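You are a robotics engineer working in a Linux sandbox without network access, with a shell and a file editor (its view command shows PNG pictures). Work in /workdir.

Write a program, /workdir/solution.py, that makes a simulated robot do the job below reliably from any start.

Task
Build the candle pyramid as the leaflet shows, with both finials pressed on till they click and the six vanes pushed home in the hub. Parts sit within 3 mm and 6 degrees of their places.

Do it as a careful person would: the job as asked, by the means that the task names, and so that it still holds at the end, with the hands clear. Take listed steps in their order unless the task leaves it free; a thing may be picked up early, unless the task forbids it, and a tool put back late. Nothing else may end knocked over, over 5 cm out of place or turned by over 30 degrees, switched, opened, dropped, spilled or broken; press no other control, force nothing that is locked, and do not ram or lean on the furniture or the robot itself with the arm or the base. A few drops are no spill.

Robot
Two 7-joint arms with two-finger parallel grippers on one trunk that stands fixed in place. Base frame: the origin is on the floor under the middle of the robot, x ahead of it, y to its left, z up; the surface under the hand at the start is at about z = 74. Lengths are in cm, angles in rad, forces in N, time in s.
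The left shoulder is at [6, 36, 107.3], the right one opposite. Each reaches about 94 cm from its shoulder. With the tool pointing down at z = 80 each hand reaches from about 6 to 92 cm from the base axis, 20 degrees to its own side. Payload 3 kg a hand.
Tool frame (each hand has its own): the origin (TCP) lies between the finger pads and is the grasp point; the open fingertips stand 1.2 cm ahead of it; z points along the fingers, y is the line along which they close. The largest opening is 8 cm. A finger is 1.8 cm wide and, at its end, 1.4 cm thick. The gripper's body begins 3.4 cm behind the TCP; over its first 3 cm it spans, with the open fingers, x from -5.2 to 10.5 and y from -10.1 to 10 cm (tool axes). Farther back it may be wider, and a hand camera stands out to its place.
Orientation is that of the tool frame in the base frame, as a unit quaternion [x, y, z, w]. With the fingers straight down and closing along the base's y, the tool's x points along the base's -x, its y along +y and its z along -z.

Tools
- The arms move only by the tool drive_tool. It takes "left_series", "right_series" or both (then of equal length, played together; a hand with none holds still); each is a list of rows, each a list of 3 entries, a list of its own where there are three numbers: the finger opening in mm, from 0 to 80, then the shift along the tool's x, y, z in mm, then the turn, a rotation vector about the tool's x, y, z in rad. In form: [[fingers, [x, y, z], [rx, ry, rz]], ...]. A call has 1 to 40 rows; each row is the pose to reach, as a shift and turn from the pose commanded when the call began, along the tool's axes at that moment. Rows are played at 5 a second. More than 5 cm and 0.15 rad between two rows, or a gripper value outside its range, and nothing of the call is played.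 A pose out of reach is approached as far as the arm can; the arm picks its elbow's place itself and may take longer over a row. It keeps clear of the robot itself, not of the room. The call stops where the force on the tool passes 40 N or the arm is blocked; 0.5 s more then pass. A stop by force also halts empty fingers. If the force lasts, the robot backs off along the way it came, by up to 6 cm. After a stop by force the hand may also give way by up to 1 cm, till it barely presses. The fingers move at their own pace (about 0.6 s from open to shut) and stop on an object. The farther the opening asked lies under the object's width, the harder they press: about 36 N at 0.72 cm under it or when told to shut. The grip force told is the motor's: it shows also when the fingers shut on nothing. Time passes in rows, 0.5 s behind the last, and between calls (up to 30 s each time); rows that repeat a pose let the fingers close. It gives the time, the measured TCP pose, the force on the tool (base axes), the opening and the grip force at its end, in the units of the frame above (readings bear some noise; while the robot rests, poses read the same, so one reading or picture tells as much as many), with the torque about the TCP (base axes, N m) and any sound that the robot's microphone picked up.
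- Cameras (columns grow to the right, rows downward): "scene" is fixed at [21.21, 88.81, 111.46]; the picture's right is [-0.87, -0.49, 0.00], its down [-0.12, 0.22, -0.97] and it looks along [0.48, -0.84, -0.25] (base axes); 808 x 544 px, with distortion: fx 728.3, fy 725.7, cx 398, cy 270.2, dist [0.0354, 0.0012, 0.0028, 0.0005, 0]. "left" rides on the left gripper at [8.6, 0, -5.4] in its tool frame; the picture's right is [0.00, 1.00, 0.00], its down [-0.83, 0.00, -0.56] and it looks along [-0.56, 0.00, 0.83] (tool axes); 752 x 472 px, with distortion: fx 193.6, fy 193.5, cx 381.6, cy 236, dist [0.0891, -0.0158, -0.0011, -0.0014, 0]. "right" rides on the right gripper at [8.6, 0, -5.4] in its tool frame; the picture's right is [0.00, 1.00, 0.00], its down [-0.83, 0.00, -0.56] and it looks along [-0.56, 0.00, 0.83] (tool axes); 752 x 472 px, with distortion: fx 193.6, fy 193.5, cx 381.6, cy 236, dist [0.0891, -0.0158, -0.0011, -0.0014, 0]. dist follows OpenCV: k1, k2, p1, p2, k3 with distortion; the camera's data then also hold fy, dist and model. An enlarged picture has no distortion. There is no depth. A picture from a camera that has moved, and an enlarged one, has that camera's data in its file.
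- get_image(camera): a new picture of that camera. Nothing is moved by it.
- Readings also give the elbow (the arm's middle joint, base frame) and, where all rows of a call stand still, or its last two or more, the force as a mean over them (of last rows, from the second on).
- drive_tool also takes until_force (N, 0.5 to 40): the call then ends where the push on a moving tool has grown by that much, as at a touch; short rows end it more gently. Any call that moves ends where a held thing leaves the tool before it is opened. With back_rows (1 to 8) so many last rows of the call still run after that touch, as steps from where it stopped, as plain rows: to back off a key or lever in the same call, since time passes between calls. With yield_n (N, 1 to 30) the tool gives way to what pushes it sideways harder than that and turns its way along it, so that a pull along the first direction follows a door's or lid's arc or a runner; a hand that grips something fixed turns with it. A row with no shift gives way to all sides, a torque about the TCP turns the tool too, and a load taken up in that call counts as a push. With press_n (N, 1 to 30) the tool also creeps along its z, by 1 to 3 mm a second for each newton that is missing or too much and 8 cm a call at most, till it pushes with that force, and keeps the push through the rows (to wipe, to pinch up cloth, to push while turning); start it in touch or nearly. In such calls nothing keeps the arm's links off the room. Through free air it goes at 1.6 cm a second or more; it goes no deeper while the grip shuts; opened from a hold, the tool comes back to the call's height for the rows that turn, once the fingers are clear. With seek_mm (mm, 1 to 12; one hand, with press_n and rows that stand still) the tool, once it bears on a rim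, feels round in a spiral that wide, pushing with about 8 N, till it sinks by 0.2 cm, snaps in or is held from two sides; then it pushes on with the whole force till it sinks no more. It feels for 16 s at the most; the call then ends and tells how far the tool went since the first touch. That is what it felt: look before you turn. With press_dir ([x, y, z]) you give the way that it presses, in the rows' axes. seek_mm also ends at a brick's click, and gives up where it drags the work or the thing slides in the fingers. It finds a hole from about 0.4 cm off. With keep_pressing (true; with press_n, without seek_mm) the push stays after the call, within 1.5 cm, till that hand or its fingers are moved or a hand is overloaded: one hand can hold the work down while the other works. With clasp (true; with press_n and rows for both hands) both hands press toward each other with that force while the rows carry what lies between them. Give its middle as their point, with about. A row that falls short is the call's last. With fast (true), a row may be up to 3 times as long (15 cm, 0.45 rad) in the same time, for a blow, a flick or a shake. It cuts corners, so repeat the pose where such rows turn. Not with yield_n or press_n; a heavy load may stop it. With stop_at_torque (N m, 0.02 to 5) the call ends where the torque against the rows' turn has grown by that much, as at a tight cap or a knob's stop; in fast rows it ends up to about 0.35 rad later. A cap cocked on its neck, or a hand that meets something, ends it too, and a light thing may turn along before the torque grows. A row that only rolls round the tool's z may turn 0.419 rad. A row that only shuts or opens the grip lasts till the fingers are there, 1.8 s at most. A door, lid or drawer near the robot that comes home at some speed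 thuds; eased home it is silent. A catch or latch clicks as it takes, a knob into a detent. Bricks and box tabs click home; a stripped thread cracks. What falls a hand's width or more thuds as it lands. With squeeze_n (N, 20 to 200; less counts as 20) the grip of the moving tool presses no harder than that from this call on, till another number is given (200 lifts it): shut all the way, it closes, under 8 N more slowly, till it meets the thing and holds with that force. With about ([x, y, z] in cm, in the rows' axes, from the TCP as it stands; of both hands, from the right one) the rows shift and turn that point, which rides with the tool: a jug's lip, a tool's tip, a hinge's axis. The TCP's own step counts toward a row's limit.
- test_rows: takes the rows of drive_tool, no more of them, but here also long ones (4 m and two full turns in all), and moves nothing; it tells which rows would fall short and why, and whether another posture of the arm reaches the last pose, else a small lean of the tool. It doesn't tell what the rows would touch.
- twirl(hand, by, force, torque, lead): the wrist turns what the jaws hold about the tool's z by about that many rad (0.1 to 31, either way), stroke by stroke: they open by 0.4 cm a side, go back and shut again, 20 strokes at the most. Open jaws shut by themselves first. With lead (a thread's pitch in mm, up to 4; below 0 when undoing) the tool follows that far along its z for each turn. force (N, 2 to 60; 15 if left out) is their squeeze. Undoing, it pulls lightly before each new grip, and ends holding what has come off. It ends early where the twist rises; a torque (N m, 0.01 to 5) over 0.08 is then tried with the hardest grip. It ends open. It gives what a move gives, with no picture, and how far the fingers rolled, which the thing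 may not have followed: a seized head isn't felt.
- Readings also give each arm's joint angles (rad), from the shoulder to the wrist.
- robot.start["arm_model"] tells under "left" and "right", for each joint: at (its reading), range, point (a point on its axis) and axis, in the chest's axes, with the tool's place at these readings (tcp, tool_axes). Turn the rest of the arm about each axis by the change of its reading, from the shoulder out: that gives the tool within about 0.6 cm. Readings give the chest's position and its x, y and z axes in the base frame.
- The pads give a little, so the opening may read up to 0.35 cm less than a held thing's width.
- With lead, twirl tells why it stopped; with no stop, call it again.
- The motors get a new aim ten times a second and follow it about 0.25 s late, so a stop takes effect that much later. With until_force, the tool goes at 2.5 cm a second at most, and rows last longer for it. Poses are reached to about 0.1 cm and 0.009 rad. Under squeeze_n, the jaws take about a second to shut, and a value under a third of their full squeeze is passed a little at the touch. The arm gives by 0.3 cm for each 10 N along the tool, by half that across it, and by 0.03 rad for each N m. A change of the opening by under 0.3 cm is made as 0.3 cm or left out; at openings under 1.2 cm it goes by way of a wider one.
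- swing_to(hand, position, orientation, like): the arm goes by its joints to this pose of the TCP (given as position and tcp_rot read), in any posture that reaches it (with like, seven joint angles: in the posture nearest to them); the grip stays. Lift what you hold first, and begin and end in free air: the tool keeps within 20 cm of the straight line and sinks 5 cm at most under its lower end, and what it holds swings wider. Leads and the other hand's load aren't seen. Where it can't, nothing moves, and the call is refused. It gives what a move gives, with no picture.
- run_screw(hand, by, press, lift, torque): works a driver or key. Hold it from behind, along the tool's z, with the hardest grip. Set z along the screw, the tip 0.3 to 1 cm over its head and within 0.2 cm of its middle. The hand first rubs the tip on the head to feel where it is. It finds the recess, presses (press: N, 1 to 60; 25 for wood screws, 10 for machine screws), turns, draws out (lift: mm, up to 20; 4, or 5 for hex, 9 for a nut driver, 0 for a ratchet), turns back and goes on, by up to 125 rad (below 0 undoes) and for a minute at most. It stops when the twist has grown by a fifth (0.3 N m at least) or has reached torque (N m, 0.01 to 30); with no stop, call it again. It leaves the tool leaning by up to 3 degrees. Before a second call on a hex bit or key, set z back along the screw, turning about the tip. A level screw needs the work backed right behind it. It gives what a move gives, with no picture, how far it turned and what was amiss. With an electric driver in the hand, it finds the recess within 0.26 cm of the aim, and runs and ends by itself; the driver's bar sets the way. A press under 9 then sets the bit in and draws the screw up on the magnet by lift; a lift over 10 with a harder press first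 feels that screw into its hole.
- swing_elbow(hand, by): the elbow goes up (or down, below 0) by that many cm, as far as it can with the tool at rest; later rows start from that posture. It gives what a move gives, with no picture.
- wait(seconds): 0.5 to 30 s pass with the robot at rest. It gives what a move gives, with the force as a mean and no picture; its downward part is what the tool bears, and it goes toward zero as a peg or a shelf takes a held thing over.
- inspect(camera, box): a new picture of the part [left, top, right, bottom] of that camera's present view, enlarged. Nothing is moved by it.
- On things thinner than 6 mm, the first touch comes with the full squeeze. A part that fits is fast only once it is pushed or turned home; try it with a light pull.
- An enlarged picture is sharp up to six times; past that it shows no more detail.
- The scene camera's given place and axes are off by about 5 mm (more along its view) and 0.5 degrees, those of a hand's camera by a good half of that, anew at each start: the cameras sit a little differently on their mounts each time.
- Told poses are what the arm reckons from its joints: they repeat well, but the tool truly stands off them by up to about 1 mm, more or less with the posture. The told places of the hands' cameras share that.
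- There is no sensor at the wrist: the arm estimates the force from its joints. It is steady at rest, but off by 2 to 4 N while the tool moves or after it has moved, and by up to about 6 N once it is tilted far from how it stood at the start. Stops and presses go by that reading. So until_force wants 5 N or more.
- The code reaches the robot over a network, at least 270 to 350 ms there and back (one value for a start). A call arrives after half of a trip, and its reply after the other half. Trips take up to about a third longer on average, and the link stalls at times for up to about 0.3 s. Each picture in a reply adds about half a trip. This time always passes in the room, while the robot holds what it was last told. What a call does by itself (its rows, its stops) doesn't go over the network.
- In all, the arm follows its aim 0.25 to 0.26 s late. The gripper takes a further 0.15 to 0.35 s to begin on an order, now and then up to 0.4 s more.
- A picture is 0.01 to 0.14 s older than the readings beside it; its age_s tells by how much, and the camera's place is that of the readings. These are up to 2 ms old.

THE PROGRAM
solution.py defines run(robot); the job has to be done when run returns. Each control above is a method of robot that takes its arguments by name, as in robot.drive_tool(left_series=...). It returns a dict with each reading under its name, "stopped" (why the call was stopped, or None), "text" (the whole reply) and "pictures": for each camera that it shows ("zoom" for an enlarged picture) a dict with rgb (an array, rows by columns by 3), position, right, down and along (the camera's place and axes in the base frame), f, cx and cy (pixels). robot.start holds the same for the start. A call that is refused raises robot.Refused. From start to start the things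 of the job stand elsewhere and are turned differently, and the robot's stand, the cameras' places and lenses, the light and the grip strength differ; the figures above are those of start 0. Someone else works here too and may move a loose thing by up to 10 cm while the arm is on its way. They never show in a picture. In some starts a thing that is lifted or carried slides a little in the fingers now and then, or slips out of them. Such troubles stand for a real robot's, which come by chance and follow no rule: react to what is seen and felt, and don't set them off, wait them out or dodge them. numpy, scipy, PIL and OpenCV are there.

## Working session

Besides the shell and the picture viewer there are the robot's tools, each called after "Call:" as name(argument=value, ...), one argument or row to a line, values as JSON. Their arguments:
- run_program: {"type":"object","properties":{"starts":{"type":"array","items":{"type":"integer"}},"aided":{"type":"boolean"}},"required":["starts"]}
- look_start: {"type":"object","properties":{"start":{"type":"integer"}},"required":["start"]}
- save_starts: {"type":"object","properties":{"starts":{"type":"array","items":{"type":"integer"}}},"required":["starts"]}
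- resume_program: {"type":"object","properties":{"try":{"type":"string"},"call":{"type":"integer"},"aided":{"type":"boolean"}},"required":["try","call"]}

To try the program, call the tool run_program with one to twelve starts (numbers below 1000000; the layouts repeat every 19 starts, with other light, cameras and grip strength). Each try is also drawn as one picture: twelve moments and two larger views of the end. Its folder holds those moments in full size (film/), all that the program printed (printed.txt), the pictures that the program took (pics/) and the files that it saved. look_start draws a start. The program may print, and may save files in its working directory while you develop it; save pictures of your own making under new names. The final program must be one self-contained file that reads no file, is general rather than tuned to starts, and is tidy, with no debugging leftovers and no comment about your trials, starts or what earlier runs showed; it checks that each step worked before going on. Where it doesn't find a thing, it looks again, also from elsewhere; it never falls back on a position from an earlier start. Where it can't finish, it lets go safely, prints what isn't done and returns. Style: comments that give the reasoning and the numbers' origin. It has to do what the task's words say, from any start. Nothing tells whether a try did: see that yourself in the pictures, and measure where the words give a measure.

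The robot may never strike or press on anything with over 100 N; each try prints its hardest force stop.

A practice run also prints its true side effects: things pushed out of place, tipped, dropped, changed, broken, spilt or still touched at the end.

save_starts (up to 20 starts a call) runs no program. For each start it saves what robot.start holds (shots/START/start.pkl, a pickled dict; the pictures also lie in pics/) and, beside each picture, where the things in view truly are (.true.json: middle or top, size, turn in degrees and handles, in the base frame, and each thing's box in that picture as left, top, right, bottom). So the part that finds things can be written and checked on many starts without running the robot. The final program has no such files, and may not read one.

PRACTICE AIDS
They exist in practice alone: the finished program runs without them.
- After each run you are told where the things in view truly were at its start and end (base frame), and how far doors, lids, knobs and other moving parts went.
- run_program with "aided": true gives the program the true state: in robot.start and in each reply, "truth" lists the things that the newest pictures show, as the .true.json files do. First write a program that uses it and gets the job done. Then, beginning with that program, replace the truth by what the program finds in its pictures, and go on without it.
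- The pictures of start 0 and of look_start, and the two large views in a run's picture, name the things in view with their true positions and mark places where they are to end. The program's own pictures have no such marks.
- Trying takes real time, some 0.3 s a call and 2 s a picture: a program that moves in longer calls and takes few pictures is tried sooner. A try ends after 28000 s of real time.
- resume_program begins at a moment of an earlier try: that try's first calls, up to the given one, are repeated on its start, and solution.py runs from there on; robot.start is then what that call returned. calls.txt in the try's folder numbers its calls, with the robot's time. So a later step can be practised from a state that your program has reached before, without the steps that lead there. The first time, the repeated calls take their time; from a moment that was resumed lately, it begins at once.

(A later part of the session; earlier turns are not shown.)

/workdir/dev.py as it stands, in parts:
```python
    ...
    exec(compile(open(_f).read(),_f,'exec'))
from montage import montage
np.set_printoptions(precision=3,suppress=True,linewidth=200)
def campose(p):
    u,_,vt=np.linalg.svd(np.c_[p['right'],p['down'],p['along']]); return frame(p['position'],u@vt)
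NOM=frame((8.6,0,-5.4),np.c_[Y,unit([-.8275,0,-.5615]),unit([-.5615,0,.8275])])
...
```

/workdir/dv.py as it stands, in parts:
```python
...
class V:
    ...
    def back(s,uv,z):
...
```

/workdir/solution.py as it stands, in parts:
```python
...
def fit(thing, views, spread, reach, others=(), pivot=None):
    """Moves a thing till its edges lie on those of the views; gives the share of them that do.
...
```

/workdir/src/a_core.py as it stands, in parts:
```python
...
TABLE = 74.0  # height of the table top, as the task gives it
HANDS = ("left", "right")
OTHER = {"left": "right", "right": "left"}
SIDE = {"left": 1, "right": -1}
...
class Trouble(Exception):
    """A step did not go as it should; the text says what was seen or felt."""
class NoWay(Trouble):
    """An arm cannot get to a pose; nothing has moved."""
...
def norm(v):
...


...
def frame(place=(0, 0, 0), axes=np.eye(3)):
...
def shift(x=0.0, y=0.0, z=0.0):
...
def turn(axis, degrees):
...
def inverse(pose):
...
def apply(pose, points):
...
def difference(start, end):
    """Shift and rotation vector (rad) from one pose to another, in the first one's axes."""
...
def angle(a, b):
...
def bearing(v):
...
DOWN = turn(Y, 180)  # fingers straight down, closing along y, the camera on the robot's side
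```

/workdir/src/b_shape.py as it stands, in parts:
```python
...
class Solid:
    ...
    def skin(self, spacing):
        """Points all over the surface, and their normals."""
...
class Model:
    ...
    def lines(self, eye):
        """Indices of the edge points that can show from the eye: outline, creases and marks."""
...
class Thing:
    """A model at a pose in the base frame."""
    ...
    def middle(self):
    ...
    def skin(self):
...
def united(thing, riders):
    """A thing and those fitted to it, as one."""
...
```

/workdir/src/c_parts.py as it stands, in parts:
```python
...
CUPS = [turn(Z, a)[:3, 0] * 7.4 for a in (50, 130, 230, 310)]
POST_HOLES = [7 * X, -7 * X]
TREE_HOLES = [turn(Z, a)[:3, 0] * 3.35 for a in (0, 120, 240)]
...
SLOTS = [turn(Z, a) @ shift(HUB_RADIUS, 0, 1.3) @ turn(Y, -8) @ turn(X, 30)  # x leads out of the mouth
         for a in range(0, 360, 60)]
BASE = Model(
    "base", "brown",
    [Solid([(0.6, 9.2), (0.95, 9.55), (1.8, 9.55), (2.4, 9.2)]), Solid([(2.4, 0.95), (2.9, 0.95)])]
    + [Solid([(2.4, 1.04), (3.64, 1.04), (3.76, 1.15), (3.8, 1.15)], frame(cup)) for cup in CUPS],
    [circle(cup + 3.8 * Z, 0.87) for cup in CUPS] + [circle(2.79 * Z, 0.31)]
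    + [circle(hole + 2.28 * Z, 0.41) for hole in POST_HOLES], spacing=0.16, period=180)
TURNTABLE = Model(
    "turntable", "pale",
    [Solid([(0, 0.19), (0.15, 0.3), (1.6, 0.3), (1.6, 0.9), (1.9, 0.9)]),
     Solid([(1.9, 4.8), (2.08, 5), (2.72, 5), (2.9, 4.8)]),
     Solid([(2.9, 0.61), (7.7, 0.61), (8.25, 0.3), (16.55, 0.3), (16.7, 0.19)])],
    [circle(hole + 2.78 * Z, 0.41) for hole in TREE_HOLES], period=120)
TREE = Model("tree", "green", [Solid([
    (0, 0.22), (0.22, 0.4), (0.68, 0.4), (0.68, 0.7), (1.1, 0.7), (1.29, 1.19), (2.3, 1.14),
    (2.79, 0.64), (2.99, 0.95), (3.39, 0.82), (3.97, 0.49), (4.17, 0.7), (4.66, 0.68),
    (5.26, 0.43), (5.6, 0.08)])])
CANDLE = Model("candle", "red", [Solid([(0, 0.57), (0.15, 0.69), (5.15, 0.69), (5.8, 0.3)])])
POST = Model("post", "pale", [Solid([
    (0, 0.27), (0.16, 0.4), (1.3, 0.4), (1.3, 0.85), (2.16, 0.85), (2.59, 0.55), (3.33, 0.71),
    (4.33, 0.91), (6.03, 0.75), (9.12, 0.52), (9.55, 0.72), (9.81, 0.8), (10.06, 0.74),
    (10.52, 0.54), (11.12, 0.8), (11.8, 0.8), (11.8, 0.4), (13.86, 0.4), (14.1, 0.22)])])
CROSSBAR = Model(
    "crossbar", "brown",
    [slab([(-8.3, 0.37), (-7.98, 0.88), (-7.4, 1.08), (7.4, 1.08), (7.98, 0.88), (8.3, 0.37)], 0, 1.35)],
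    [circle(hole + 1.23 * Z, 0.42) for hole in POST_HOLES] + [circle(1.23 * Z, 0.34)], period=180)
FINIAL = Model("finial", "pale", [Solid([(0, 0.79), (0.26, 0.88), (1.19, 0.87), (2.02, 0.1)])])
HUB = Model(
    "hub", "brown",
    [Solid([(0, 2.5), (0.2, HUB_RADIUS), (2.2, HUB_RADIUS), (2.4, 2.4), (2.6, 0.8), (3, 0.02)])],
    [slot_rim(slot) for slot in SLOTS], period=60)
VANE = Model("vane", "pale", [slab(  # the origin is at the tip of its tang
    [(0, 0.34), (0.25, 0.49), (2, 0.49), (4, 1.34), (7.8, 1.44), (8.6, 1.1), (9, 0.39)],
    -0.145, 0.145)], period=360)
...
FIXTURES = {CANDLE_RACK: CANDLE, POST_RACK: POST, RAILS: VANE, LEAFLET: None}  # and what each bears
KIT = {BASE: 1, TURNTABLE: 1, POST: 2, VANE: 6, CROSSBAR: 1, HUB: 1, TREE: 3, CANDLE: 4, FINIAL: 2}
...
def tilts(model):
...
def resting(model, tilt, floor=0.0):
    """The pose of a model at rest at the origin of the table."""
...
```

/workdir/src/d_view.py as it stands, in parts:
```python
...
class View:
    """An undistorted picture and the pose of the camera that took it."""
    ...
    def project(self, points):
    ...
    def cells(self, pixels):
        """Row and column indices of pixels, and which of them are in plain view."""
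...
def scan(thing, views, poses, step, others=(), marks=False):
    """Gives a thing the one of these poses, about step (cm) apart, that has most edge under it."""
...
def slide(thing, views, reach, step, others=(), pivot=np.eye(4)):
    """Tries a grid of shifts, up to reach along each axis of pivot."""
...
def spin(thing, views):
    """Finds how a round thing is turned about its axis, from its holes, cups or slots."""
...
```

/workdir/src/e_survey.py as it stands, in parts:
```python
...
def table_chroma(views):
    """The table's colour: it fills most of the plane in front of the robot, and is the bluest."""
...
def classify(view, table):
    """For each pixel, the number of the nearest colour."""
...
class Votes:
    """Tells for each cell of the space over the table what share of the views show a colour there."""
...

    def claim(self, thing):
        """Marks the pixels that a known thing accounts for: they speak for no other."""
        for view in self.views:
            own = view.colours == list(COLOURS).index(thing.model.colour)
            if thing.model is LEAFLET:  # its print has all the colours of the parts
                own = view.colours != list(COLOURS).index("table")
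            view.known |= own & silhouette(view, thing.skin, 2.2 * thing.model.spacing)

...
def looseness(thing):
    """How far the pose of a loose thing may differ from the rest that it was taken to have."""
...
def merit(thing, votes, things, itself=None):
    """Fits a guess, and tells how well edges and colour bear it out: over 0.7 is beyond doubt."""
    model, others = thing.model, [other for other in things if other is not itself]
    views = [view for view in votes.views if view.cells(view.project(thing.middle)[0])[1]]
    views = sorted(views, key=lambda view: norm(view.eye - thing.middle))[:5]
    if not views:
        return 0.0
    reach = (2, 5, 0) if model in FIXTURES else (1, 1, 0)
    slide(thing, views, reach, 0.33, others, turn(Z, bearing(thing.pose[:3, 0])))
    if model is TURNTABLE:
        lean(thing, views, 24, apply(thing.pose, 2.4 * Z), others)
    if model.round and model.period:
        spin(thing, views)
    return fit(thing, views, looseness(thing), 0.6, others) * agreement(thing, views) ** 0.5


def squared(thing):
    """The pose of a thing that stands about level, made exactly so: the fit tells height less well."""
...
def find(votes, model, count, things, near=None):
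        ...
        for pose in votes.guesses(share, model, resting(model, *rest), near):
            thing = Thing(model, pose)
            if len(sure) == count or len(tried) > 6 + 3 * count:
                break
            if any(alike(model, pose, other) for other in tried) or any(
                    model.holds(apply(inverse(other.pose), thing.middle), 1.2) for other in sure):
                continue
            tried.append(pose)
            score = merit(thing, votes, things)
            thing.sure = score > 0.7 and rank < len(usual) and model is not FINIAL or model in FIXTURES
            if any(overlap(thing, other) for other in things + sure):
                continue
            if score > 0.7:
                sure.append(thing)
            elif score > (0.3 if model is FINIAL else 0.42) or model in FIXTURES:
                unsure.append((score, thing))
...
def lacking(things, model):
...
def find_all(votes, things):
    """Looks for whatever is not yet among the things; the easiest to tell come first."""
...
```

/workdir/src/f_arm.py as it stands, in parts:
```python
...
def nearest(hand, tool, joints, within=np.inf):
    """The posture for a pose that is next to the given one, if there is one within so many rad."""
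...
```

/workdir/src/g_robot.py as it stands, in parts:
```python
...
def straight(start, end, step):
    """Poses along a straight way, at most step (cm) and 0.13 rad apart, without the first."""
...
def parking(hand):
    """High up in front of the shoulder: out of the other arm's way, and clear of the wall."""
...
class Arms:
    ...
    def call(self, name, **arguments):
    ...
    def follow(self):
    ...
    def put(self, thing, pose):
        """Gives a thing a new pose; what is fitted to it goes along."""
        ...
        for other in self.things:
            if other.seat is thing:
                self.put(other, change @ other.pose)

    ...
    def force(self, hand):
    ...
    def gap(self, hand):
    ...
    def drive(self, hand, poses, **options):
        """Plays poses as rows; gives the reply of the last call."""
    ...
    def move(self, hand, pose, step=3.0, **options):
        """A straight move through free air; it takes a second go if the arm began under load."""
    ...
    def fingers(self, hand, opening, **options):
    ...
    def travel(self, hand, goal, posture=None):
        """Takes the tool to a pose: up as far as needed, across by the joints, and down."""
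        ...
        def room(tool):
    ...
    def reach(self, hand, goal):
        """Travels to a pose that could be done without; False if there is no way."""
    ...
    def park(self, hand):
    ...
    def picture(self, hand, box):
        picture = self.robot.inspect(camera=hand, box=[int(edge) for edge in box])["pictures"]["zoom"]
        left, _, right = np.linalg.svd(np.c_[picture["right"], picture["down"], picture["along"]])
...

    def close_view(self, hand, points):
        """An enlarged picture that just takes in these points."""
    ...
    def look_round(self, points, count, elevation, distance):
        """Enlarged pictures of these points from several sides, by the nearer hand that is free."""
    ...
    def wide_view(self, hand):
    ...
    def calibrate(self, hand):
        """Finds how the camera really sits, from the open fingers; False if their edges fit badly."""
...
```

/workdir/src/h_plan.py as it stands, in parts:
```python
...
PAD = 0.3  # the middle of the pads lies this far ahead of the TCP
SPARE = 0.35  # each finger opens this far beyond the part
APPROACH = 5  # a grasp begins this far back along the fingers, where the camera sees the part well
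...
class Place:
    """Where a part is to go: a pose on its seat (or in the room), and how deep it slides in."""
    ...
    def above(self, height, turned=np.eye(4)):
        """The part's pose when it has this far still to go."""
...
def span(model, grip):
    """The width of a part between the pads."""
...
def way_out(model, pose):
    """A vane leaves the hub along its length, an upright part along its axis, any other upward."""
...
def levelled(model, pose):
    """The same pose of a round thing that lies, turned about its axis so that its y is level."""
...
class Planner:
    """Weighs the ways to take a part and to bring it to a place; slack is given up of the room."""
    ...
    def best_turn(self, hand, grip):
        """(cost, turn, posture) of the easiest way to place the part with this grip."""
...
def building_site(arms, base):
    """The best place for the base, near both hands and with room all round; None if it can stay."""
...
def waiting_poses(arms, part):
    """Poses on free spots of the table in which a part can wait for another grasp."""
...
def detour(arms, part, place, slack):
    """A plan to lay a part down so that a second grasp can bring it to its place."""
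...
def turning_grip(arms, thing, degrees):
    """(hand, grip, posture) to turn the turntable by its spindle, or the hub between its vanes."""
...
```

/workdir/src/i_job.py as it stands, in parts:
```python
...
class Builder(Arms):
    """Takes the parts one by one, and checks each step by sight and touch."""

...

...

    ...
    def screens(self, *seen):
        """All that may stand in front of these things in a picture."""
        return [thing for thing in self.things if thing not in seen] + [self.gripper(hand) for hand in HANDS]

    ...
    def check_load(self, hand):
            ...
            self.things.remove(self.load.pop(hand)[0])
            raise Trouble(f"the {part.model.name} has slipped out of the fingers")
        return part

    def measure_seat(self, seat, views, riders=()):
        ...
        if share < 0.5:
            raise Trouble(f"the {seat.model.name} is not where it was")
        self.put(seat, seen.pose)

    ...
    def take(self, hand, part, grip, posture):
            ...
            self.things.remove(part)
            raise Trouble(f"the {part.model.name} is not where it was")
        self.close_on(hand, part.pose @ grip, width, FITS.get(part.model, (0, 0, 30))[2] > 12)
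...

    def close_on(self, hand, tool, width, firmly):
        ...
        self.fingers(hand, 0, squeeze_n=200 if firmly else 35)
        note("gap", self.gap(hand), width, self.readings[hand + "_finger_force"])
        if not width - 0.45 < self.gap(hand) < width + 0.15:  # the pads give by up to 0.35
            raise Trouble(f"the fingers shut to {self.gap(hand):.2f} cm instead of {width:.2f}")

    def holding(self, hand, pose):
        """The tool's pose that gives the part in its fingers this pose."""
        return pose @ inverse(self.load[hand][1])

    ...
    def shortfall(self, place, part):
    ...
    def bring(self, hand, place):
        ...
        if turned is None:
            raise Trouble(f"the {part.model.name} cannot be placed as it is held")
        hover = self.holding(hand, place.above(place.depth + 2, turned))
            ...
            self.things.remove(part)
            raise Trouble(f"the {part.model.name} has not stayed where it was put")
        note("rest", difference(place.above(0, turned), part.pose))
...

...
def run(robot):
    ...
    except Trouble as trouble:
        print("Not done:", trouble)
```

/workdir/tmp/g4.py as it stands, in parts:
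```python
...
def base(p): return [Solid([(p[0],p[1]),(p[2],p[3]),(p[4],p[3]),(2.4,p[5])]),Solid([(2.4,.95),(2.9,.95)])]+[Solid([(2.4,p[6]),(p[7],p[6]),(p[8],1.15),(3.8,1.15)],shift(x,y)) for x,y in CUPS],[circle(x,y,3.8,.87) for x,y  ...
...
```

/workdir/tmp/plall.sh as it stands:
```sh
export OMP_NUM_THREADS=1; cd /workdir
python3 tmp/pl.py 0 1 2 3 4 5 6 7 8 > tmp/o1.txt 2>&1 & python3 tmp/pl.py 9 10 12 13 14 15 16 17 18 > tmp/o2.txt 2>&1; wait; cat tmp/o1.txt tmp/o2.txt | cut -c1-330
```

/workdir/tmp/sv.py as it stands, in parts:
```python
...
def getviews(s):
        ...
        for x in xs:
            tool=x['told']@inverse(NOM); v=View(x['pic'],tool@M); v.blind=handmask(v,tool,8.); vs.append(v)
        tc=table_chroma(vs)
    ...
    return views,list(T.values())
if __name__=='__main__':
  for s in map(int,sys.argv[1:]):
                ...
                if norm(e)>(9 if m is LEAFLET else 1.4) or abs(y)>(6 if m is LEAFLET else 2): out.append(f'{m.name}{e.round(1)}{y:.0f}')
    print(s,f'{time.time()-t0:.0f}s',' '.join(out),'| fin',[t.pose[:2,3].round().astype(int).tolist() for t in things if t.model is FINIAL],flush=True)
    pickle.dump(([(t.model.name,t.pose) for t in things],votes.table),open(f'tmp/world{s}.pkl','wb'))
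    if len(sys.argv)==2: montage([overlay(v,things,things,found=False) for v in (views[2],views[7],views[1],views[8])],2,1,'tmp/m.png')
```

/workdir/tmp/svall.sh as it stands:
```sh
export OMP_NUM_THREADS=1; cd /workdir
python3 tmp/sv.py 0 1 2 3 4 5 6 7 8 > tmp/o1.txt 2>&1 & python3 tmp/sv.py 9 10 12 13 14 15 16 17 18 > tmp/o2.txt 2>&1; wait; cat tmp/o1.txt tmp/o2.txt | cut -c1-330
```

```bash
cd /workdir; git init -q . 2>/dev/null; rm -f src/i_job.py; cat > src/i_watch.py <<'E'


# ---------------------------------------------------------------- keeping track of the parts

# Poses (x, y, height over the table, turn) from which one hand sees its half of the table, and how
# they are changed from one look to the next, so that nothing stays hidden in the same way.
OUTLOOKS = np.array([(40, 28, 31, 0), (55, 10, 31, 55), (68, 28, 30, 0), (60, 32, 31, -70),
                     (58, 18, 31, -175)])
CHANGES = [(0, 0, 0, 0), (-5, -11, 1, 25), (6, 7, -2, 40)]

# The leaflet's steps: a part, what it is fitted to and where on that, how far up (a vane: out) its
# origin then sits, and how deep it slides in.
STEPS = [
    (TURNTABLE, BASE, [turn(Z, 90)], 1.3, 1.6),
    (TREE, TURNTABLE, [frame(hole) for hole in TREE_HOLES], 2.03, 0.9),
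    (CANDLE, BASE, [frame(cup) for cup in CUPS], 2.4, 1.4),
    (POST, BASE, [frame(hole) for hole in POST_HOLES], 1.1, 1.3),
    (CROSSBAR, BASE, [np.eye(4)], 12.9, 5.1),
    (FINIAL, POST, [np.eye(4)], 13.1, 1.0),
    (HUB, TURNTABLE, [turn(Z, 30)], 15.25, 1.45),
    (VANE, HUB, SLOTS, -1.44, 1.44),
]
PROUD = 0.24  # a part that stands out by more is not home: the task allows 0.3


def surroundings(thing, margin):
    return (thing.skin[::7, None] + margin * np.vstack([np.eye(3), -np.eye(3)])).reshape(-1, 3)


class Watcher(Arms):
    """Finds the parts and measures them: on the table, in the fingers and in the pyramid."""

    surveys = 0

    # ---- what is known

    def loose(self, model):
        held = [thing for thing, _ in self.load.values()]
        return [thing for thing in self.things if thing.model is model and not thing.seat and thing not in held]

    def riders(self, seat):
        return [thing for thing in self.things if thing.seat is seat]

    def turning_with(self, thing):
        """The trees of the turntable or the vanes of the hub; they show how it is turned."""
        return [rider for rider in self.riders(thing) if rider.model in (TREE, VANE)]

    def forget(self, thing):
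        for rider in self.riders(thing):
            self.forget(rider)
        self.things = [other for other in self.things if other is not thing]

    def screens(self, *seen):
        """All that may stand in front of these things in a picture."""
        return [thing for thing in self.things if thing not in seen]

    def places(self):
        """All the places on what has been built, in the leaflet's order."""
        built = [thing for thing in self.things if thing.seat] + self.loose(BASE)
        return [Place(model, seat, spot @ frame(level * (X if model is VANE else Z)), depth)
                for model, kind, spots, level, depth in STEPS
                for seat in built if seat.model is kind for spot in spots]

    def occupant(self, place):
        for thing in self.riders(place.seat):
            if thing.model is place.model and norm(thing.pose[:3, 3] - place.pose[:3, 3]) < 0.7:
                return thing
        return None

    def next_places(self):
        """The empty places of the first step that is not finished."""
        empty = [place for place in self.places() if not self.occupant(place)]
        return [place for place in empty if place.model is empty[0].model]

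    # ---- the whole table

    def wide_views(self, hand):
        self.park(OTHER[hand])
        views = []
        for x, y, height, yaw in OUTLOOKS + CHANGES[self.surveys % len(CHANGES)]:
            if self.reach(hand, shift(x, y * SIDE[hand], TABLE + height) @ turn(Z, yaw * SIDE[hand]) @ DOWN):
                views.append(self.wide_view(hand))
        if len(views) < 3:
            raise Trouble(f"the {hand} hand cannot look over the table")
        table = table_chroma(views)
        for view in views:
            view.colours = classify(view, table)
        return views

    def survey(self):
        """Looks over the table, forgets loose parts that have gone, and finds those that lack."""
        try:
            votes = Votes([view for hand in HANDS if hand not in self.load for view in self.wide_views(hand)])
        finally:
            self.surveys += 1
        if not self.things:
            self.table = votes.table
        for part in [part for model in KIT for part in self.loose(model)]:
            seen = Thing(part.model, part.pose)
            if self.riders(part):
                self.track(part, votes.showing(part))
            elif len(votes.showing(part)) > 2 and (
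                    merit(seen, votes, self.things, part) < 0.42 or norm(seen.middle - part.middle) > 1):
                self.forget(part)
        if any(self.riders(base) for base in self.loose(BASE)) or lacking(self.things, TURNTABLE) and self.loose(BASE):
            self.inspect()
        for _ in range(4):  # what a closer look rules out keeps its pixels, so it is not found again
            find_all(votes, self.things)
            if all([self.examine(thing) for thing in self.things if not thing.sure]):
                break
        note("survey", [(m.name, lacking(self.things, m)) for m in list(KIT) + list(FIXTURES) if lacking(self.things, m)])

    def track(self, base, views):
        """Follows a base that has been pushed or moved, with all that stands on it."""
        seen = Thing(BASE, base.pose)
        if fit(seen, views, looseness(base), 0.6, self.screens(base)) < 0.6:
            slide(seen, views, (12, 12, 0), 0.6)
            spin(seen, views)
            self.put(base, squared(seen))
            fit(seen, views, looseness(base), 0.6, self.screens(base))
        self.put(base, squared(seen))

    # ---- single parts

    def examine(self, part):
        """Takes a closer look at a part that the wide pictures left in doubt."""
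        views = self.look_round(surroundings(part, 1.5), 2, 60, 14 + 2 * part.model.radius)
        part.sure = True
        if views and not self.measure(part, views):
            self.forget(part)
        return part in self.things

    def measure(self, part, views):
        """Measures a loose part in close pictures; False if they do not show it."""
        model, screens = part.model, self.screens(part)
        floor = max(part.skin[:, 2].min() - TABLE, 0)
        lying = [turn(Z, yaw) @ resting(model, tilt, floor) for tilt in tilts(model) if model in (FINIAL, TREE, CANDLE)
                 for yaw in range(0, 360, 20 if tilt else 360)]
        # Close pictures tell little of depth, so height and tilt are let go only if that fits
        # better. A small part may also lie in quite another way than it was taken to.
        trials = [(part.pose, (0.5, 0.5, 0.06, 0.7, 0.7, 5)), (part.pose, (0.5, 0.5, 0.4, 6, 6, 5))]
        trials += [(shift(*(part.middle - apply(pose, model.middle))[:2]) @ pose, (0.5, 0.5, 0.1, 3, 3, 12))
                   for pose in lying]
        best, pose = 0.0, None
        for number, (start, spread) in enumerate(trials):
            if best > 0.87 or number == 2 and best > 0.65:
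                break
            seen = Thing(model, start)
            slide(seen, views, (0.9, 0.9, 0), 0.15, screens)
            share = fit(seen, views, spread, 0.35, screens, frame(seen.middle)) - 0.12 * (number > 1)
            if share > best + (0.08 if number == 1 else 0):
                best, pose = share, seen.pose
        note("look", part, views, Thing(model, part.pose if pose is None else pose), best)
        if best > 0.52:
            self.put(part, pose)
        return best > 0.52

    def check_load(self, hand):
        part = self.load[hand][0]
        if self.gap(hand) < 0.2:  # the thinnest hold, the spindle, is 0.6 wide
            self.forget(self.load.pop(hand)[0])
            raise Trouble(f"the {part.model.name} has slipped out of the fingers")
        return part

    def measure_load(self, hand, views):
        """Measures how a part sits in the fingers; False if the pictures do not show it there."""
        part, tool = self.check_load(hand), self.tool(hand)
        screens, pads = self.screens(part), tool @ shift(z=PAD)
        seen = Thing(part.model, part.pose)
        sag = 5 if part.model is BASE else 1  # only the base is heavy enough to pry the pads apart
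        share = fit(seen, views, (0.15, 0.03, 0.15, sag, 4, 1), 0.2 * sag, screens, pads)
        if share < 0.75:  # it may have slid or swivelled between the pads
            rival, steps = Thing(part.model, part.pose), np.arange(-1.2, 1.21, 0.2)
            scan(rival, views, [pads @ shift(x, 0, z) @ turn(Y, a) @ inverse(pads) @ part.pose
                                for x in steps for z in steps for a in range(-30, 31, 3)], 0.2, screens)
            rival_share = fit(rival, views, (0.3, 0.03, 0.3, sag, 6, 2), 0.3, screens, pads)
            if rival_share > share + 0.08:
                seen, share = rival, rival_share
        note("load", part, views, seen, share, pads)
        if share > 0.45:
            self.load[hand] = part, inverse(tool) @ seen.pose
            self.follow()
        return share > 0.45

    # ---- the pyramid

    def find_turn(self, thing, views):
        """The turntable and the hub turn at a touch; this finds how they stand by what is on them."""
        riders = self.turning_with(thing)
        if riders:
            seen = united(thing, riders)
            turns = [thing.pose @ turn(Z, a) for a in np.arange(-58, 58, 1.5)]
            scan(seen, views, sorted(turns, key=lambda pose: angle(pose[:3, 0], thing.pose[:3, 0])), 0.2,
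                 self.screens(thing, *riders))
            if angle(seen.pose[:3, 0], thing.pose[:3, 0]) > 4:
                self.put(thing, seen.pose)

    def measure_seat(self, seat, views, with_riders=False):
        """Measures a piece of the pyramid; the base can slide, and the others lean or turn."""
        spread = {BASE: (0.3, 0.3, 0.08, 0.2, 0.2, 2), TURNTABLE: (0.08, 0.08, 0.06, 1, 1, 10),
                  HUB: (0.2, 0.2, 0.1, 1, 1, 5)}.get(seat.model, (0.08, 0.08, 0.06, 0.7, 0.7, 0.1))
        riders = self.turning_with(seat) if with_riders else []
        seen, screens = united(seat, riders), self.screens(seat, *riders)
        share = fit(seen, views, spread, 0.35, screens)
        if share < 0.7:  # it may be farther off than a fit reaches
            rival = Thing(seen.model, seat.pose)
            slide(rival, views, (1.5, 1.5, 0), 0.15, screens)
            if seat.model in (TURNTABLE, HUB) and not riders:
                spin(rival, views)
            rival_share = fit(rival, views, spread, 0.35, screens)
            if rival_share > share + 0.1:
                seen, share = rival, rival_share
        note("seat", seat, views, seen, share)
        if share < 0.5:
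            raise Trouble(f"the {seat.model.name} is not where it was")
        self.put(seat, seen.pose)

    def gauge(self, part, place, views):
        """(share of edges that fit, pose) of a part that is in its place but may stand out of it."""
        yaw = 0 if part.model is VANE else bearing((inverse(place.pose) @ part.pose)[:3, 0])
        screens = self.screens(part, *self.turning_with(part))
        seen = Thing(part.model, place.above(0, turn(Z, yaw)))
        if sum(len(view.lines(seen, screens)) for view in views) < 40:
            return np.nan, seen.pose  # too little of it shows to tell anything
        spread, best = np.r_[0.1 + 0.3 * place.out, 3, 3, 3], (-1, None)
        for height in np.arange(0, place.depth, 0.45):
            seen.pose = place.above(height, turn(Z, yaw))
            share = fit(seen, views, spread, 0.45 if part.model is VANE else 0.3, screens, seen.pose)
            if share > best[0] + 0.1:
                best = share, seen.pose
            if best[0] > 0.75:
                break
        note("gauge", Thing(part.model, place.above(0, turn(Z, yaw))), views, Thing(part.model, best[1]), best[0])
        return best

    def confirm(self, part, place, views):
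        """Counts a part as fitted, and takes a look from all sides unless these pictures show it home."""
        share, pose = self.gauge(part, place, views)
        home = share > 0.55 and abs(place.shortfall(Thing(part.model, pose))) < PROUD
        self.put(part, pose if home else frame(place.pose[:3, 3], part.pose[:3, :3]))
        part.seat = place.seat
        if not home:
            self.inspect(part)

    def inspect(self, suspect=None):
        """Checks the pyramid from three sides; gives whether all that was fitted is still home.

        A part that has gone is forgotten, and one that stands out counts as loose again if it can
        be taken out by itself. A part that slipped from the fingers may have fallen into its place.
        """
        (base,), sound = self.loose(BASE), True
        fitted = [(self.occupant(place), place) for place in self.places() if self.occupant(place)]
        ghosts = [(Thing(place.model, place.pose), place) for place in self.next_places()
                  if lacking(self.things, place.model)]
        views = self.look_round(np.vstack([base.skin] + [part.skin for part, _ in fitted + ghosts]), 3, 45, 32)
        if not views:
            raise Trouble("no hand can look at the pyramid")
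        self.measure_seat(base, views[:1])
        for view in views[1:]:  # each pose of the arm errs in its own way, which the base reveals
            seen = Thing(BASE, base.pose)
            fit(seen, [view], (0.2, 0.2, 0.1, 0.15, 0.15, 0.4), 0.35, self.screens(base))
            view.pose = base.pose @ inverse(seen.pose) @ view.pose
        for part, place in fitted:
            if part not in self.things:
                continue
            self.find_turn(part, views)
            share, pose = self.gauge(part, place, views)
            if share < 0.3:
                self.forget(part)
            elif share > 0.45:
                self.put(part, pose)
                if place.shortfall(part) > PROUD and (part is suspect or part.model in (TREE, CANDLE, VANE)):
                    part.seat = None
            sound &= part in self.things and part.seat is not None
        for part, place in ghosts:
            share, part.pose = self.gauge(part, place, views)
            if share > 0.65 and lacking(self.things, part.model):
                part.seat = place.seat if place.shortfall(part) < PROUD else None
                self.things.append(part)
        return sound
E
cat > src/j_job.py <<'E'


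# ---------------------------------------------------------------- the job

GIVE = 0.03  # cm that the arm gives for each newton along the tool, and half that across it
TOUCH, FIRM = 8, 28  # pushes: the least that is felt for sure, and more than any push fit takes
SLACKS = (0, 0.2, 0.45)  # room that is given up, step by step, where nothing else will do


class Builder(Watcher):
    """Takes the parts one by one, and checks each step by sight and touch."""

    errand = None  # the place that the part in the fingers is on its way to
    sited = False  # whether the base stands where there is room to build

    # ---- taking

    def approach(self, hand, tool, opening, posture):
        """Goes to where a grasp begins; the fingers open wider only once they are there."""
        self.park(OTHER[hand])
        if opening < self.opening[hand]:
            self.fingers(hand, opening)
        ready = tool @ shift(z=-APPROACH)
        self.travel(hand, ready, nearest(hand, ready, posture))
        if abs(opening - self.opening[hand]) > 0.01:
            self.fingers(hand, opening)

    def close_on(self, hand, tool, width, squeeze=35):
        try:
            self.move(hand, tool @ shift(z=-2))
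            self.move(hand, tool, 0.7, until_force=10)
            self.fingers(hand, 0, squeeze_n=squeeze)
            note("gap", self.gap(hand), width, self.readings[hand + "_finger_force"])
            if not max(width - 0.6, 0.2) < self.gap(hand) < width + 0.3:  # the pads give by up to 0.35
                raise Trouble(f"the fingers shut to {self.gap(hand):.2f} cm instead of {width:.2f}")
        except Trouble:
            self.let_go(hand)
            raise

    def take(self, plan):
        """Takes a part and lifts it; False if it turns out to lie so that another plan is needed."""
        part, hand, planned = plan.part, plan.hand, plan.part.pose
        width, grip = span(part.model, plan.grip), plan.grip @ shift(y=plan.offside)
        self.approach(hand, planned @ grip, width + 2 * (SPARE + abs(plan.offside)), plan.posture)
        if not self.measure(part, [self.close_view(hand, surroundings(part, 1.2))]):
            self.forget(part)
            raise Trouble(f"the {part.model.name} is not where it was")
        if norm(difference(planned @ grip, part.pose @ grip) * (1, 1, 1, 5, 5, 5)) > 1.3:
            return False
        if part.model is VANE and abs(part.pose[2, 3] - resting(VANE, 0, 1.2)[2, 3]) < 0.3:
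            self.vacated.append(part.pose)
        self.close_on(hand, part.pose @ grip, width, 200 if part.model in (BASE, FINIAL) else 35)
        self.load[hand] = part, shift(y=plan.offside) @ inverse(self.tool(hand)) @ part.pose
        self.errand = plan.place
        self.lift(hand)
        views = [self.close_view(hand, surroundings(part, 0.5))]
        if part.model in (TURNTABLE, HUB):
            spin(part, views)
            self.load[hand] = part, inverse(self.tool(hand)) @ part.pose
        self.measure_load(hand, views)
        return True

    def lift(self, hand):
        part = self.load[hand][0]
        self.move(hand, frame(2.5 * way_out(part.model, part.pose)) @ self.tool(hand), 1)

    def let_go(self, hand):
        self.load.pop(hand, None)
        self.fingers(hand, self.gap(hand) + 2 * SPARE + 0.1)
        self.move(hand, self.tool(hand) @ shift(z=-4), 1.5)

    # ---- fitting

    def holding(self, hand, pose):
        """The tool's pose that gives the part in its fingers this pose."""
        return pose @ inverse(self.load[hand][1])

    def view_of_joint(self, hand, part, place):
        """A picture of a part and what it goes into, in which the latter has been measured."""
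        seat = place.seat
        near = seat.skin[norm(seat.skin - place.pose[:3, 3]) < (20 if seat.model is BASE else 9)]
        views = [self.close_view(hand, np.vstack([part.skin[norm(part.model.skin[:, :2]) < 8.5], near]))]
        self.measure_seat(seat, views, part.model is TREE)
        return views

    def measure_joint(self, hand, place):
        """Both halves are measured in the same picture, so the camera's own error drops out."""
        part = self.check_load(hand)
        if not self.measure_load(hand, self.view_of_joint(hand, part, place)):
            raise Trouble(f"the {part.model.name} is not as it was in the fingers")
        return part

    def aim(self, hand, place, turned):
        """Brings the part to just before its hole."""
        for _ in range(7):
            part = self.measure_joint(hand, place)
            goal = place.above(place.depth + 0.35, turned)
            miss = difference(part.pose, goal)
            note("miss", miss)
            aside = miss[:3] - (miss[:3] @ place.out) * place.out
            if norm(aside) < 0.065 and norm(miss[:3]) < 0.3 and norm(miss[3:]) < 0.03:
                break
            self.move(hand, self.holding(hand, goal), 1.5)

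    def press(self, hand, direction, force, **options):
        """Presses along a direction, and lets the arm spring back."""
        tool = self.tool(hand)
        reply = self.drive(hand, [tool] * (12 if force > TOUCH else 7), press_n=force,
                           press_dir=(direction @ tool[:3, :3]).tolist(), **options)
        note("press", force, options, reply)
        for _ in range(3):
            left = -self.force(hand) @ direction
            if left > 6:
                self.drive(hand, [frame(-left * GIVE * direction) @ self.tool(hand)] * 2)

    def push_in(self, hand, place, turned):
        """Lowers a part into its hole, feeling for that if need be; gives whether it went in."""
        part, down = self.load[hand][0], -place.pose[:3, 2]
        goal = self.holding(hand, place.above(0, turned))
        reply = self.drive(hand, straight(self.tool(hand), goal, 0.25), until_force=TOUCH)
        note("down", place.shortfall(part), reply)
        self.check_load(hand)
        self.press(hand, down, TOUCH, **({"seek_mm": 3} if place.shortfall(part) > 0.6 else {}))
        note("short", place.shortfall(part))
        left = place.shortfall(part)
        if left < min(place.depth - 0.3, 1) and (left > 0.3 or part.model is FINIAL):
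            self.press(hand, down, FIRM)
            note("short", place.shortfall(part))
        return place.shortfall(part) < 0.5

    def slide_in(self, hand, place, turned):
        """Slides a vane home by sight, as the pyramid yields to 4 N, which the arm cannot feel.

        It goes a little beyond home: the hub has that much play, and then the tang is at the end.
        """
        for height in (place.depth - 0.6, -0.25):
            self.move(hand, self.holding(hand, place.above(height, turned)), 0.2)
            part = self.measure_joint(hand, place)
            note("short", place.shortfall(part), difference(place.pose, part.pose))
            if place.shortfall(part) > max(height, 0) + 0.4:
                return False
        return True

    def bring(self, hand, place):
        """Takes the part in the fingers to a place and leaves it there."""
        (part, grasp), clicks = self.load[hand], self.clicks
        for slack in SLACKS:
            _, turned, posture = Planner(self, part, place, slack).best_turn(hand, inverse(grasp))
            if turned is not None:
                break
        else:
            raise NoWay(f"the {part.model.name} cannot be placed as it is held")
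        self.park(OTHER[hand])
        hover = self.holding(hand, place.above(place.depth + 2, turned))
        self.travel(hand, hover, nearest(hand, hover, posture))
        if place.seat:
            self.insert(hand, place, turned)
            part.clicked = self.clicks > clicks
            self.let_go(hand)
            self.put(part, frame(place.pose[:3, 3], part.pose[:3, :3]))
            self.confirm(part, place, self.view_of_joint(hand, part, place))
        else:
            self.measure_load(hand, [self.close_view(hand, surroundings(part, 0.5))])
            goal = self.holding(hand, place.above(-0.05, turned))
            self.drive(hand, straight(self.tool(hand), goal, 0.25), until_force=TOUCH)
            self.let_go(hand)
            self.put(part, place.above(0, turned))
            if not self.measure(part, [self.close_view(hand, surroundings(part, 1.2))]):
                self.forget(part)
                raise Trouble(f"the {part.model.name} has not stayed where it was put")

    def insert(self, hand, place, turned):
        for _ in range(3):
            self.aim(hand, place, turned)
            if (self.slide_in if place.model is VANE else self.push_in)(hand, place, turned):
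                return
            self.check_load(hand)
            self.move(hand, self.holding(hand, place.above(place.depth + 1, turned)), 1)
        raise Trouble(f"the {place.model.name} does not go in")

    def set_down(self, hand):
        """Puts the part in the fingers on a free spot: at rest if it can, or else as it is held."""
        part = self.load[hand][0]
        poses = [pose for group in waiting_poses(self, part) for pose in group[::3]]
        lowered = shift(*-part.middle[:2], TABLE - part.skin[:, 2].min()) @ part.pose
        poses += [shift(*pose[:2, 3], height) @ lowered for height in (0, 1.5) for pose in poses[::4]]
        for pose in self.vacated * (part.model is VANE) + poses:
            try:
                return self.bring(hand, Place(part.model, None, pose, turns=range(0, 360, 60 if pose[2, 2] > 0.999 and part.model.round else 360)))
            except NoWay:
                if hand not in self.load:
                    raise
        raise Trouble(f"there is no spot to put the {part.model.name} down")

    def click_home(self, finial):
        """Presses on a finial's tip with the end of a shut finger, which cannot slip as a grip does."""
        fingertip, obstacles, clicks = shift(0, -0.6, -1.2), self.obstacles([finial]), self.clicks
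        grips = [shift(z=2.02) @ turn(Z, spun) @ DOWN @ fingertip for spun in range(0, 360, 30)]
        (_, posture), hand, grip = min(
            ((obstacles.posture(hand, finial.pose @ grip), hand, grip) for hand in HANDS for grip in grips),
            key=lambda way: way[0][0])
        if posture is None:
            raise NoWay("no hand reaches the finial")
        self.approach(hand, finial.pose @ grip, 0, posture)
        self.measure(finial, [self.close_view(hand, surroundings(finial, 1.2))])
        ready = self.tool(hand)
        self.move(hand, finial.pose @ grip @ shift(z=-0.8))
        self.drive(hand, straight(self.tool(hand), finial.pose @ grip, 0.25), until_force=TOUCH)
        for _ in range(3):
            if self.clicks == clicks:
                self.press(hand, -Z, 30)
        self.move(hand, ready)
        if self.clicks == clicks:
            print("A finial was pressed with 30 N, but no click was heard.")
        finial.clicked = True

    # ---- turning

    def turn_round(self, thing, degrees):
        hand, grip, posture = turning_grip(self, thing, degrees)
        width, whole = span(thing.model, grip), united(thing, self.turning_with(thing))
        self.approach(hand, thing.pose @ grip, width + 2 * SPARE, posture)
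        self.measure_seat(thing, [self.close_view(hand, whole.skin)], True)
        self.close_on(hand, thing.pose @ grip, width)
        start = self.tool(hand)
        steps = np.linspace(0, degrees, int(abs(degrees) / 4) + 2)[1:]
        self.drive(hand, [start @ turn(Z, -a) for a in steps])
        self.put(thing, self.tool(hand) @ inverse(start) @ thing.pose)
        self.let_go(hand)
        views = [self.close_view(hand, whole.skin)]
        self.find_turn(thing, views)
        self.measure_seat(thing, views, True)

    def align(self, thing):
        """Turns the turntable or the fan as the leaflet shows it from above, if it has strayed."""
        for _ in range(2):
            shown = bearing(self.loose(BASE)[0].pose[:3, 0]) + (90 if thing.model is TURNTABLE else 0)
            error = (shown - bearing(thing.pose[:3, 0]) + 30) % 60 - 30
            note("align", thing.model.name, error)
            if abs(error) < 4:
                break
            self.turn_round(thing, error)

    # ---- deciding

    def first_plan(self, parts, places, slack):
        plans = (Planner(self, part, place, slack).plan() for part in parts for place in places)
        return next(filter(None, plans), None)

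    def helpful_turn(self, vanes, places, slack):
        """By how much to turn the fan, for a start, to bring an empty slot within reach."""
        hub, before = places[0].seat, places[0].seat.pose
        for degrees in (60, -60, 120, -120, 180):
            self.put(hub, before @ turn(Z, degrees))
            plan = self.first_plan(vanes, places, slack)
            self.put(hub, before)
            if plan:
                return 60 * np.sign(degrees)
        return 0

    def fill(self, places):
        """Brings a part to one of these places, or a step nearer to that."""
        model = places[0].model
        parts = sorted(self.loose(model), key=lambda part: norm(part.middle - places[0].seat.middle))
        if not parts:
            raise Trouble(f"no {model.name} is to be seen")
        for part in parts:
            part.pose = levelled(model, part.pose)
        # Parts that lie go first: they take a leaning hand, which needs the most room.
        for slack, lying in itertools.product(SLACKS, (True, False)):
            group = [part for part in parts if (part.pose[2, 2] < 0.9) == lying]
            plan = self.first_plan(group, places, slack)
            degrees = self.helpful_turn(group, places, slack) if model is VANE and not plan else 0
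            if degrees:
                return self.turn_round(places[0].seat, degrees)
            plan = plan or next(filter(None, (detour(self, part, places[0], slack) for part in group)), None)
            if plan:
                return self.carry(plan)
        raise Trouble(f"no hand can bring a {model.name} to its place")

    def carry(self, plan):
        note("plan", plan)
        if self.take(plan):
            self.bring(plan.hand, plan.place)

    def site(self, base):
        """Moves the base, while it is bare, to where there is room to build."""
        place = building_site(self, base)
        plan = place and next(filter(None, (self.first_plan([base], [place], slack) for slack in SLACKS)), None)
        if plan:
            self.carry(plan)
        self.sited = not plan or norm(base.pose[:2, 3] - place.pose[:2, 3]) < 2

    def step(self):
        """Does the next thing that is to be done; gives whether the pyramid is finished and sound."""
        places, errand, self.errand = self.next_places(), self.errand, None
        silent = [thing for thing in self.things if thing.model is FINIAL and thing.seat and not thing.clicked]
        if self.load:  # after a setback the part gets one more try as it is held
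            (hand,) = self.load
            if errand and (not errand.seat or errand.seat in self.things and not self.occupant(errand)):
                self.bring(hand, errand)
            else:
                self.set_down(hand)
        elif not self.loose(BASE) or self.surveys < len(CHANGES) and any(lacking(self.things, m) for m in KIT):
            raise Trouble("not all the parts have been found")
        elif not self.sited:
            self.site(self.loose(BASE)[0])
        elif silent:
            self.click_home(silent[0])
        elif not places:
            self.align(next(thing for thing in self.things if thing.model is HUB))
            return self.inspect()
        elif places[0].model is not HUB or self.inspect():  # under the fan nothing can be put right
            if places[0].model is CANDLE and len(places) == len(CUPS):
                self.align(next(thing for thing in self.things if thing.model is TURNTABLE))
            self.fill(places)
        return False

    def recover(self):
        """Draws a part that is still held out of where it may be, and takes a new look at everything."""
        for hand, (part, _) in list(self.load.items()):
            if self.gap(hand) < 0.2:
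                self.forget(self.load.pop(hand)[0])
            elif self.errand:
                self.lift(hand)
        self.survey()

    def build(self):
        """Works till the pyramid stands, or till so many setbacks say that it will not."""
        for hand in HANDS:
            for _, spun in zip(range(3), (0, 60, -60)):  # another background may show the fingers better
                if self.reach(hand, parking(hand) @ turn(Z, spun)) and self.calibrate(hand):
                    break
        upset, setbacks = True, 0
        for _ in range(80):  # some 25 steps do it when all goes well
            try:
                if upset:
                    self.recover()
                upset = False
                if self.step():
                    return True
            except Trouble as trouble:
                print("Setback:", trouble)
                note("SETBACK", trouble)
                upset, setbacks = True, setbacks + 1
                if setbacks > 12:
                    break
        return False

    def withdraw(self):
        for hand in HANDS:
            try:
                if hand in self.load:
                    self.set_down(hand)
                self.park(hand)
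            except Trouble as trouble:
                print(f"The {hand} hand could not withdraw:", trouble)


def run(robot):
    builder = Builder(robot)
    done = builder.build()
    builder.withdraw()
    fitted = [thing.model for thing in builder.things if thing.seat]
    left = [f"{KIT[model] - fitted.count(model)} x {model.name}" for model, *_ in STEPS
            if fitted.count(model) < KIT[model]]
    print("The pyramid is built." if done else "Not done: " + (", ".join(left) or "the last check"))
E
python3 - <<'E'
def sub(f,a,b,n=1):
    s=open(f).read(); assert s.count(a)>=1,(f,a); open(f,'w').write(s.replace(a,b) if n==0 else s.replace(a,b,n))
sub('src/g_robot.py','''            if other.seat is thing:
                self.put(other, change @ other.pose)''','''            if other.seat is thing and other.model is HUB:  # it does not turn with the spindle
                self.put(other, frame(apply(change, other.pose[:3, 3]), other.pose[:3, :3]))
            elif other.seat is thing:
                self.put(other, change @ other.pose)''')
sub('src/g_robot.py','''self.robot.inspect(camera=hand, box=[int(edge) for edge in box])["pictures"]["zoom"]''','''self.call("inspect", camera=hand, box=[int(edge) for edge in box])["pictures"]["zoom"]''')
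sub('src/e_survey.py','''    def claim(self, thing):''','''    def showing(self, thing):
        """The five nearest of the views that take a thing in."""
        views = [view for view in self.views if view.cells(view.project(thing.middle)[0])[1]]
        return sorted(views, key=lambda view: norm(view.eye - thing.middle))[:5]

    def claim(self, thing):''')
sub('src/e_survey.py','''    views = [view for view in votes.views if view.cells(view.project(thing.middle)[0])[1]]
    views = sorted(views, key=lambda view: norm(view.eye - thing.middle))[:5]
    if not views:
        return 0.0
    reach''','''    views = votes.showing(thing)
    if not views:
        return 0.0
    reach''')
sub('src/e_survey.py','''            score = merit(thing, votes, things)
''','''            score = merit(thing, votes, things)
            note("merit", thing, score)
''')
sub('dev.py','from montage import montage\n','''from montage import montage
def note(kind,*a):
    if kind=='merit': a[0].merit=a[1]
''')
sub('tmp/sv.py',"v=View(x['pic'],tool@M)","v=View(x['pic'],tool@M)")
E
cat > tmp/pl.py <<'E'
import sys; sys.path.insert(0,'/workdir')
from dev import *
M={m.name:m for m in list(KIT)+list(FIXTURES)}
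class R: pass
class Dry(Builder):
    def carry(s,plan):
        part,place=plan.part,plan.place; g=plan.grip
        turned=next(t for t in (Planner(s,part,place,k).best_turn(plan.hand,g)[1] for k in SLACKS) if t is not None)
        pitch=np.degrees(np.arctan2(g[2,0],-g[2,2]))
        s.out.append(f"{'' if place.seat else '>'}{part.model.name[:2]}{plan.hand[0].upper()}{plan.cost:.0f}"+(f'/{pitch:.0f}' if abs(pitch)>16 and round(pitch)!=-30 else '')+(f'o{plan.offside}' if plan.offside else '')+(f'{place.pose[:2,3].round().astype(int)}' if not place.seat else ''))
        if part.model is VANE: s.vacated.append(part.pose)
        s.put(part,place.above(0,turned)); part.seat=place.seat; part.clicked=True
    def turn_round(s,t,d): turning_grip(s,t,d); s.out.append(f'TURN{d:.0f}'); s.put(t,t.pose@turn(Z,d))
    def inspect(s,*a): return True
    def first_plan(s,parts,places,slack):
        p=Builder.first_plan(s,parts,places,slack)
        if p and slack: s.out.append(f'SLACK{slack}')
        return p
def world(s):
    r=R(); r.start=pickle.load(open(f'shots/{s}/start.pkl','rb')); b=Dry(r); b.out=[]; b.surveys=9
    W,b.table=pickle.load(open(f'tmp/world{s}.pkl','rb')); b.things=[Thing(M[n],p) for n,p in W]
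    if s==18:
        for t in b.things:
            if t.model is FINIAL and t.middle[0]<55 and t.middle[1]<-35: t.pose=shift(41,-11,TABLE)
    return b
def dry(s,b=None):
    b=b or world(s); t0=time.time()
    try:
        for _ in range(40):
            if b.step(): break
    except Trouble as e: b.out.append(f'!!!{e}')
    print(s,f'{time.time()-t0:.0f}s',' '.join(b.out),flush=True); return b
if __name__=='__main__':
  for s in map(int,sys.argv[1:]): dry(s)
E
export OMP_NUM_THREADS=1; time bash tmp/svall.sh; cat tmp/plall.sh
```

```text
0 7s  | fin [[50, -7], [48, -43]]
1 12s  | fin [[55, -42], [82, -22]]
2 12s  | fin [[44, -27], [40, -29]]
3 6s  | fin [[71, -5], [79, -6]]
4 9s  | fin [[73, -50], [83, -34]]
5 6s tree 0.49 | fin [[59, 14], [65, -25]]
6 6s  | fin [[71, -19], [46, -27]]
7 8s  | fin [[88, -18], [89, -30]]
8 8s  | fin [[67, -30], [70, -38]]
9 7s  | fin [[50, -8], [71, -27]]
10 8s vane rails[-0.  2.]-0 | fin [[71, -10], [85, 4]]
12 8s vane rails[-0.1 -2.8]0 | fin [[43, -21], [67, -29]]
13 9s candle 0.46 | fin [[44, -27], [62, -35]]
14 20s  | fin [[49, 4], [82, -4]]
15 6s  | fin [[61, -31], [66, -24]]
16 11s  | fin [[62, -26], [67, -43]]
17 19s OFF turntable e=1.2 t0 y0; | fin [[70, -25], [74, -4]]
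18 12s candle 0.48 vane rails[0.1 2.2]0 | fin [[61, -37], [53, -40]]
export OMP_NUM_THREADS=1; cd /workdir
python3 tmp/pl.py 0 1 2 3 4 5 6 7 8 > tmp/o1.txt 2>&1 & python3 tmp/pl.py 9 10 12 13 14 15 16 17 18 > tmp/o2.txt 2>&1; wait; cat tmp/o1.txt tmp/o2.txt | cut -c1-330
real	1m50.877s
user	3m10.631s
sys	0m3.634s
```

```bash
cd /workdir; time bash tmp/plall.sh
```

```text
Still running in the background as job /tmp/bash_jobs.1000/579c1960c91e (pid 5966).
```

```bash
cd /workdir; cat tmp/o1.txt tmp/o2.txt
```

```text
0 197s >baL3[44  8] tuL2 >trL6/-98[44 29] trL13/75 trL10/52 trL8/30 caL3 caL3 caL2 caL2 poL3 poL3 SLACK0.2 crR16o2.5 fiR5 fiR4 huR4 vaR7 vaR9/-25 vaR7 vaR8 SLACK0.2 vaR13 vaR7
1 62s >baL4[48  0] tuL3 trL5 trL4 trL7 caL3 caL2 caL3 caL4 poL4 poL3 crR8 fiR7 fiR7 huR4 vaR8/-25 vaR8 vaR10 vaR8 vaR6 SLACK0.2 vaR10
2 33s >baR3[40 -7] tuL2 trL5 trL4 trL4 caR3 caL2 caL2 caL2 poL2 poL2 crR7 fiR4 fiR6 huR3 vaR8 vaR7 vaR12 vaR5 vaR6 vaR6
3 50s >baL2[47 -1] tuL3 trL4 trL7 trL6 caL2 caL2 caL4 caL2 poL2 poL3 crR7 fiR6 fiR7 huR4 vaR11 vaR7 vaR6 vaR7 vaR6 vaR6
4 61s >baL4[46 -7] tuL6 trR5 trL5 trL5 caL5 caL3 caL3 caL3 poL4 poL4 crR10 fiR7 fiR8 huR4 vaR8/-25 vaR8 vaR9 vaR7 vaR7 vaR11
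5 85s >baL3[39 -4] tuL1 >trL7/112[34 23] trL11/75 trL5 trL7 caR4 caL2 caL2 caL2 poL2 poL2 crR7 fiL5 fiR5 huR3 vaR7 vaR6 vaR7 vaR7 SLACK0.2 vaR7 vaR8
6 60s tuL4/30 trL4 trL6 trL15/45 caL2 caL2 caL2 caL4 poL2 poL2 crR7 fiR4 fiR6 huR4 vaR6 vaR7 vaR6 vaR7 vaR10 vaR12/45
7 79s >baR3[46 -7] tuR7/-45 trL4 trL5 trL6 caL3 caL3 caL4 caL3 poL4 poL4 crR8 fiR10 fiR9 huR4 vaR8 vaR10 vaR8 vaR7 vaR8 vaR8
9 48s >baR3[38 -4] tuL4 trL4 trL4 trL6 caL2 caL2 caL4 caL2 poL2 poL2 crR9o1.3 fiR5 fiR5 huR3 vaR6 vaR8 vaR7 vaR6 vaR7 vaR8
10 77s >baL3[38 -8] tuL4/30 >trL9/120[39 16] trL12/75 trL5 trL6 caL2 caL2 caL4 caL2 poL2 poL3 crR7 fiR7 fiL11/30 huR4 vaR10 vaR8 vaR6 vaR8 vaR7 vaR6
12 119s >baR3[45 -4] tuL1 >trL5/-105[43 24] trR12/75 trL6 >trL10[42 22] trL5 caL3 caL2 caL2 caL4 poL3 poL2 crR7 fiR4 fiR5 huR3 vaR6 vaR8 vaR7 vaR6 vaR7 SLACK0.2 vaR8
13 39s >baL3[45 -1] tuL3 trL5 trL5 trL4 caL2 caL2 caL5 caL2 poL2 poL2 crR8 fiR5 fiR5 huR3 vaR6 vaR6 vaR10 vaR6 vaR5 vaR9
14 61s >baL3[ 43 -11] tuL4 trL5 trR5 trL8 caL2 caL3 caL5 caL3 poL3 poL3 crR12o2.5 fiL5 fiR9 huR4 vaR9 vaR7 vaR7 vaR10 vaR7 vaR6
15 38s tuL2 trR5 trL5 trL5 caL2 caL2 caL2 caL4 poL2 poL2 crR9o1.3 fiR5 fiR4 huR3 vaR8 vaR7 vaR6 vaR7 vaR7 vaR5
16 37s tuL4/30 trL4 trL4 trL6 caL3 caL2 caL2 caL2 poL2 poL2 crR11o2.5 fiR5 fiR7 huR3 vaR9 vaR7 vaR6 vaR6 vaR5 vaR6
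17 47s >baL3[47  3] tuL3 trL4 trL6 trL5 caL4 caL2 caL2 caL2 poL2 poL2 crR9o-1.3 fiR7 fiR5 huR4 vaR7 vaR6 vaR6 vaR6 vaR6 vaR12
18 43s >baL3[44  5] tuL2 trL4 trL7/30 trL5 caL2 caL2 caL3 caL2 poL2 poL2 crR9o1.3 fiR5 fiR4 huR3 vaR9 vaR8 vaR6 vaR6 vaR5 vaR5
```

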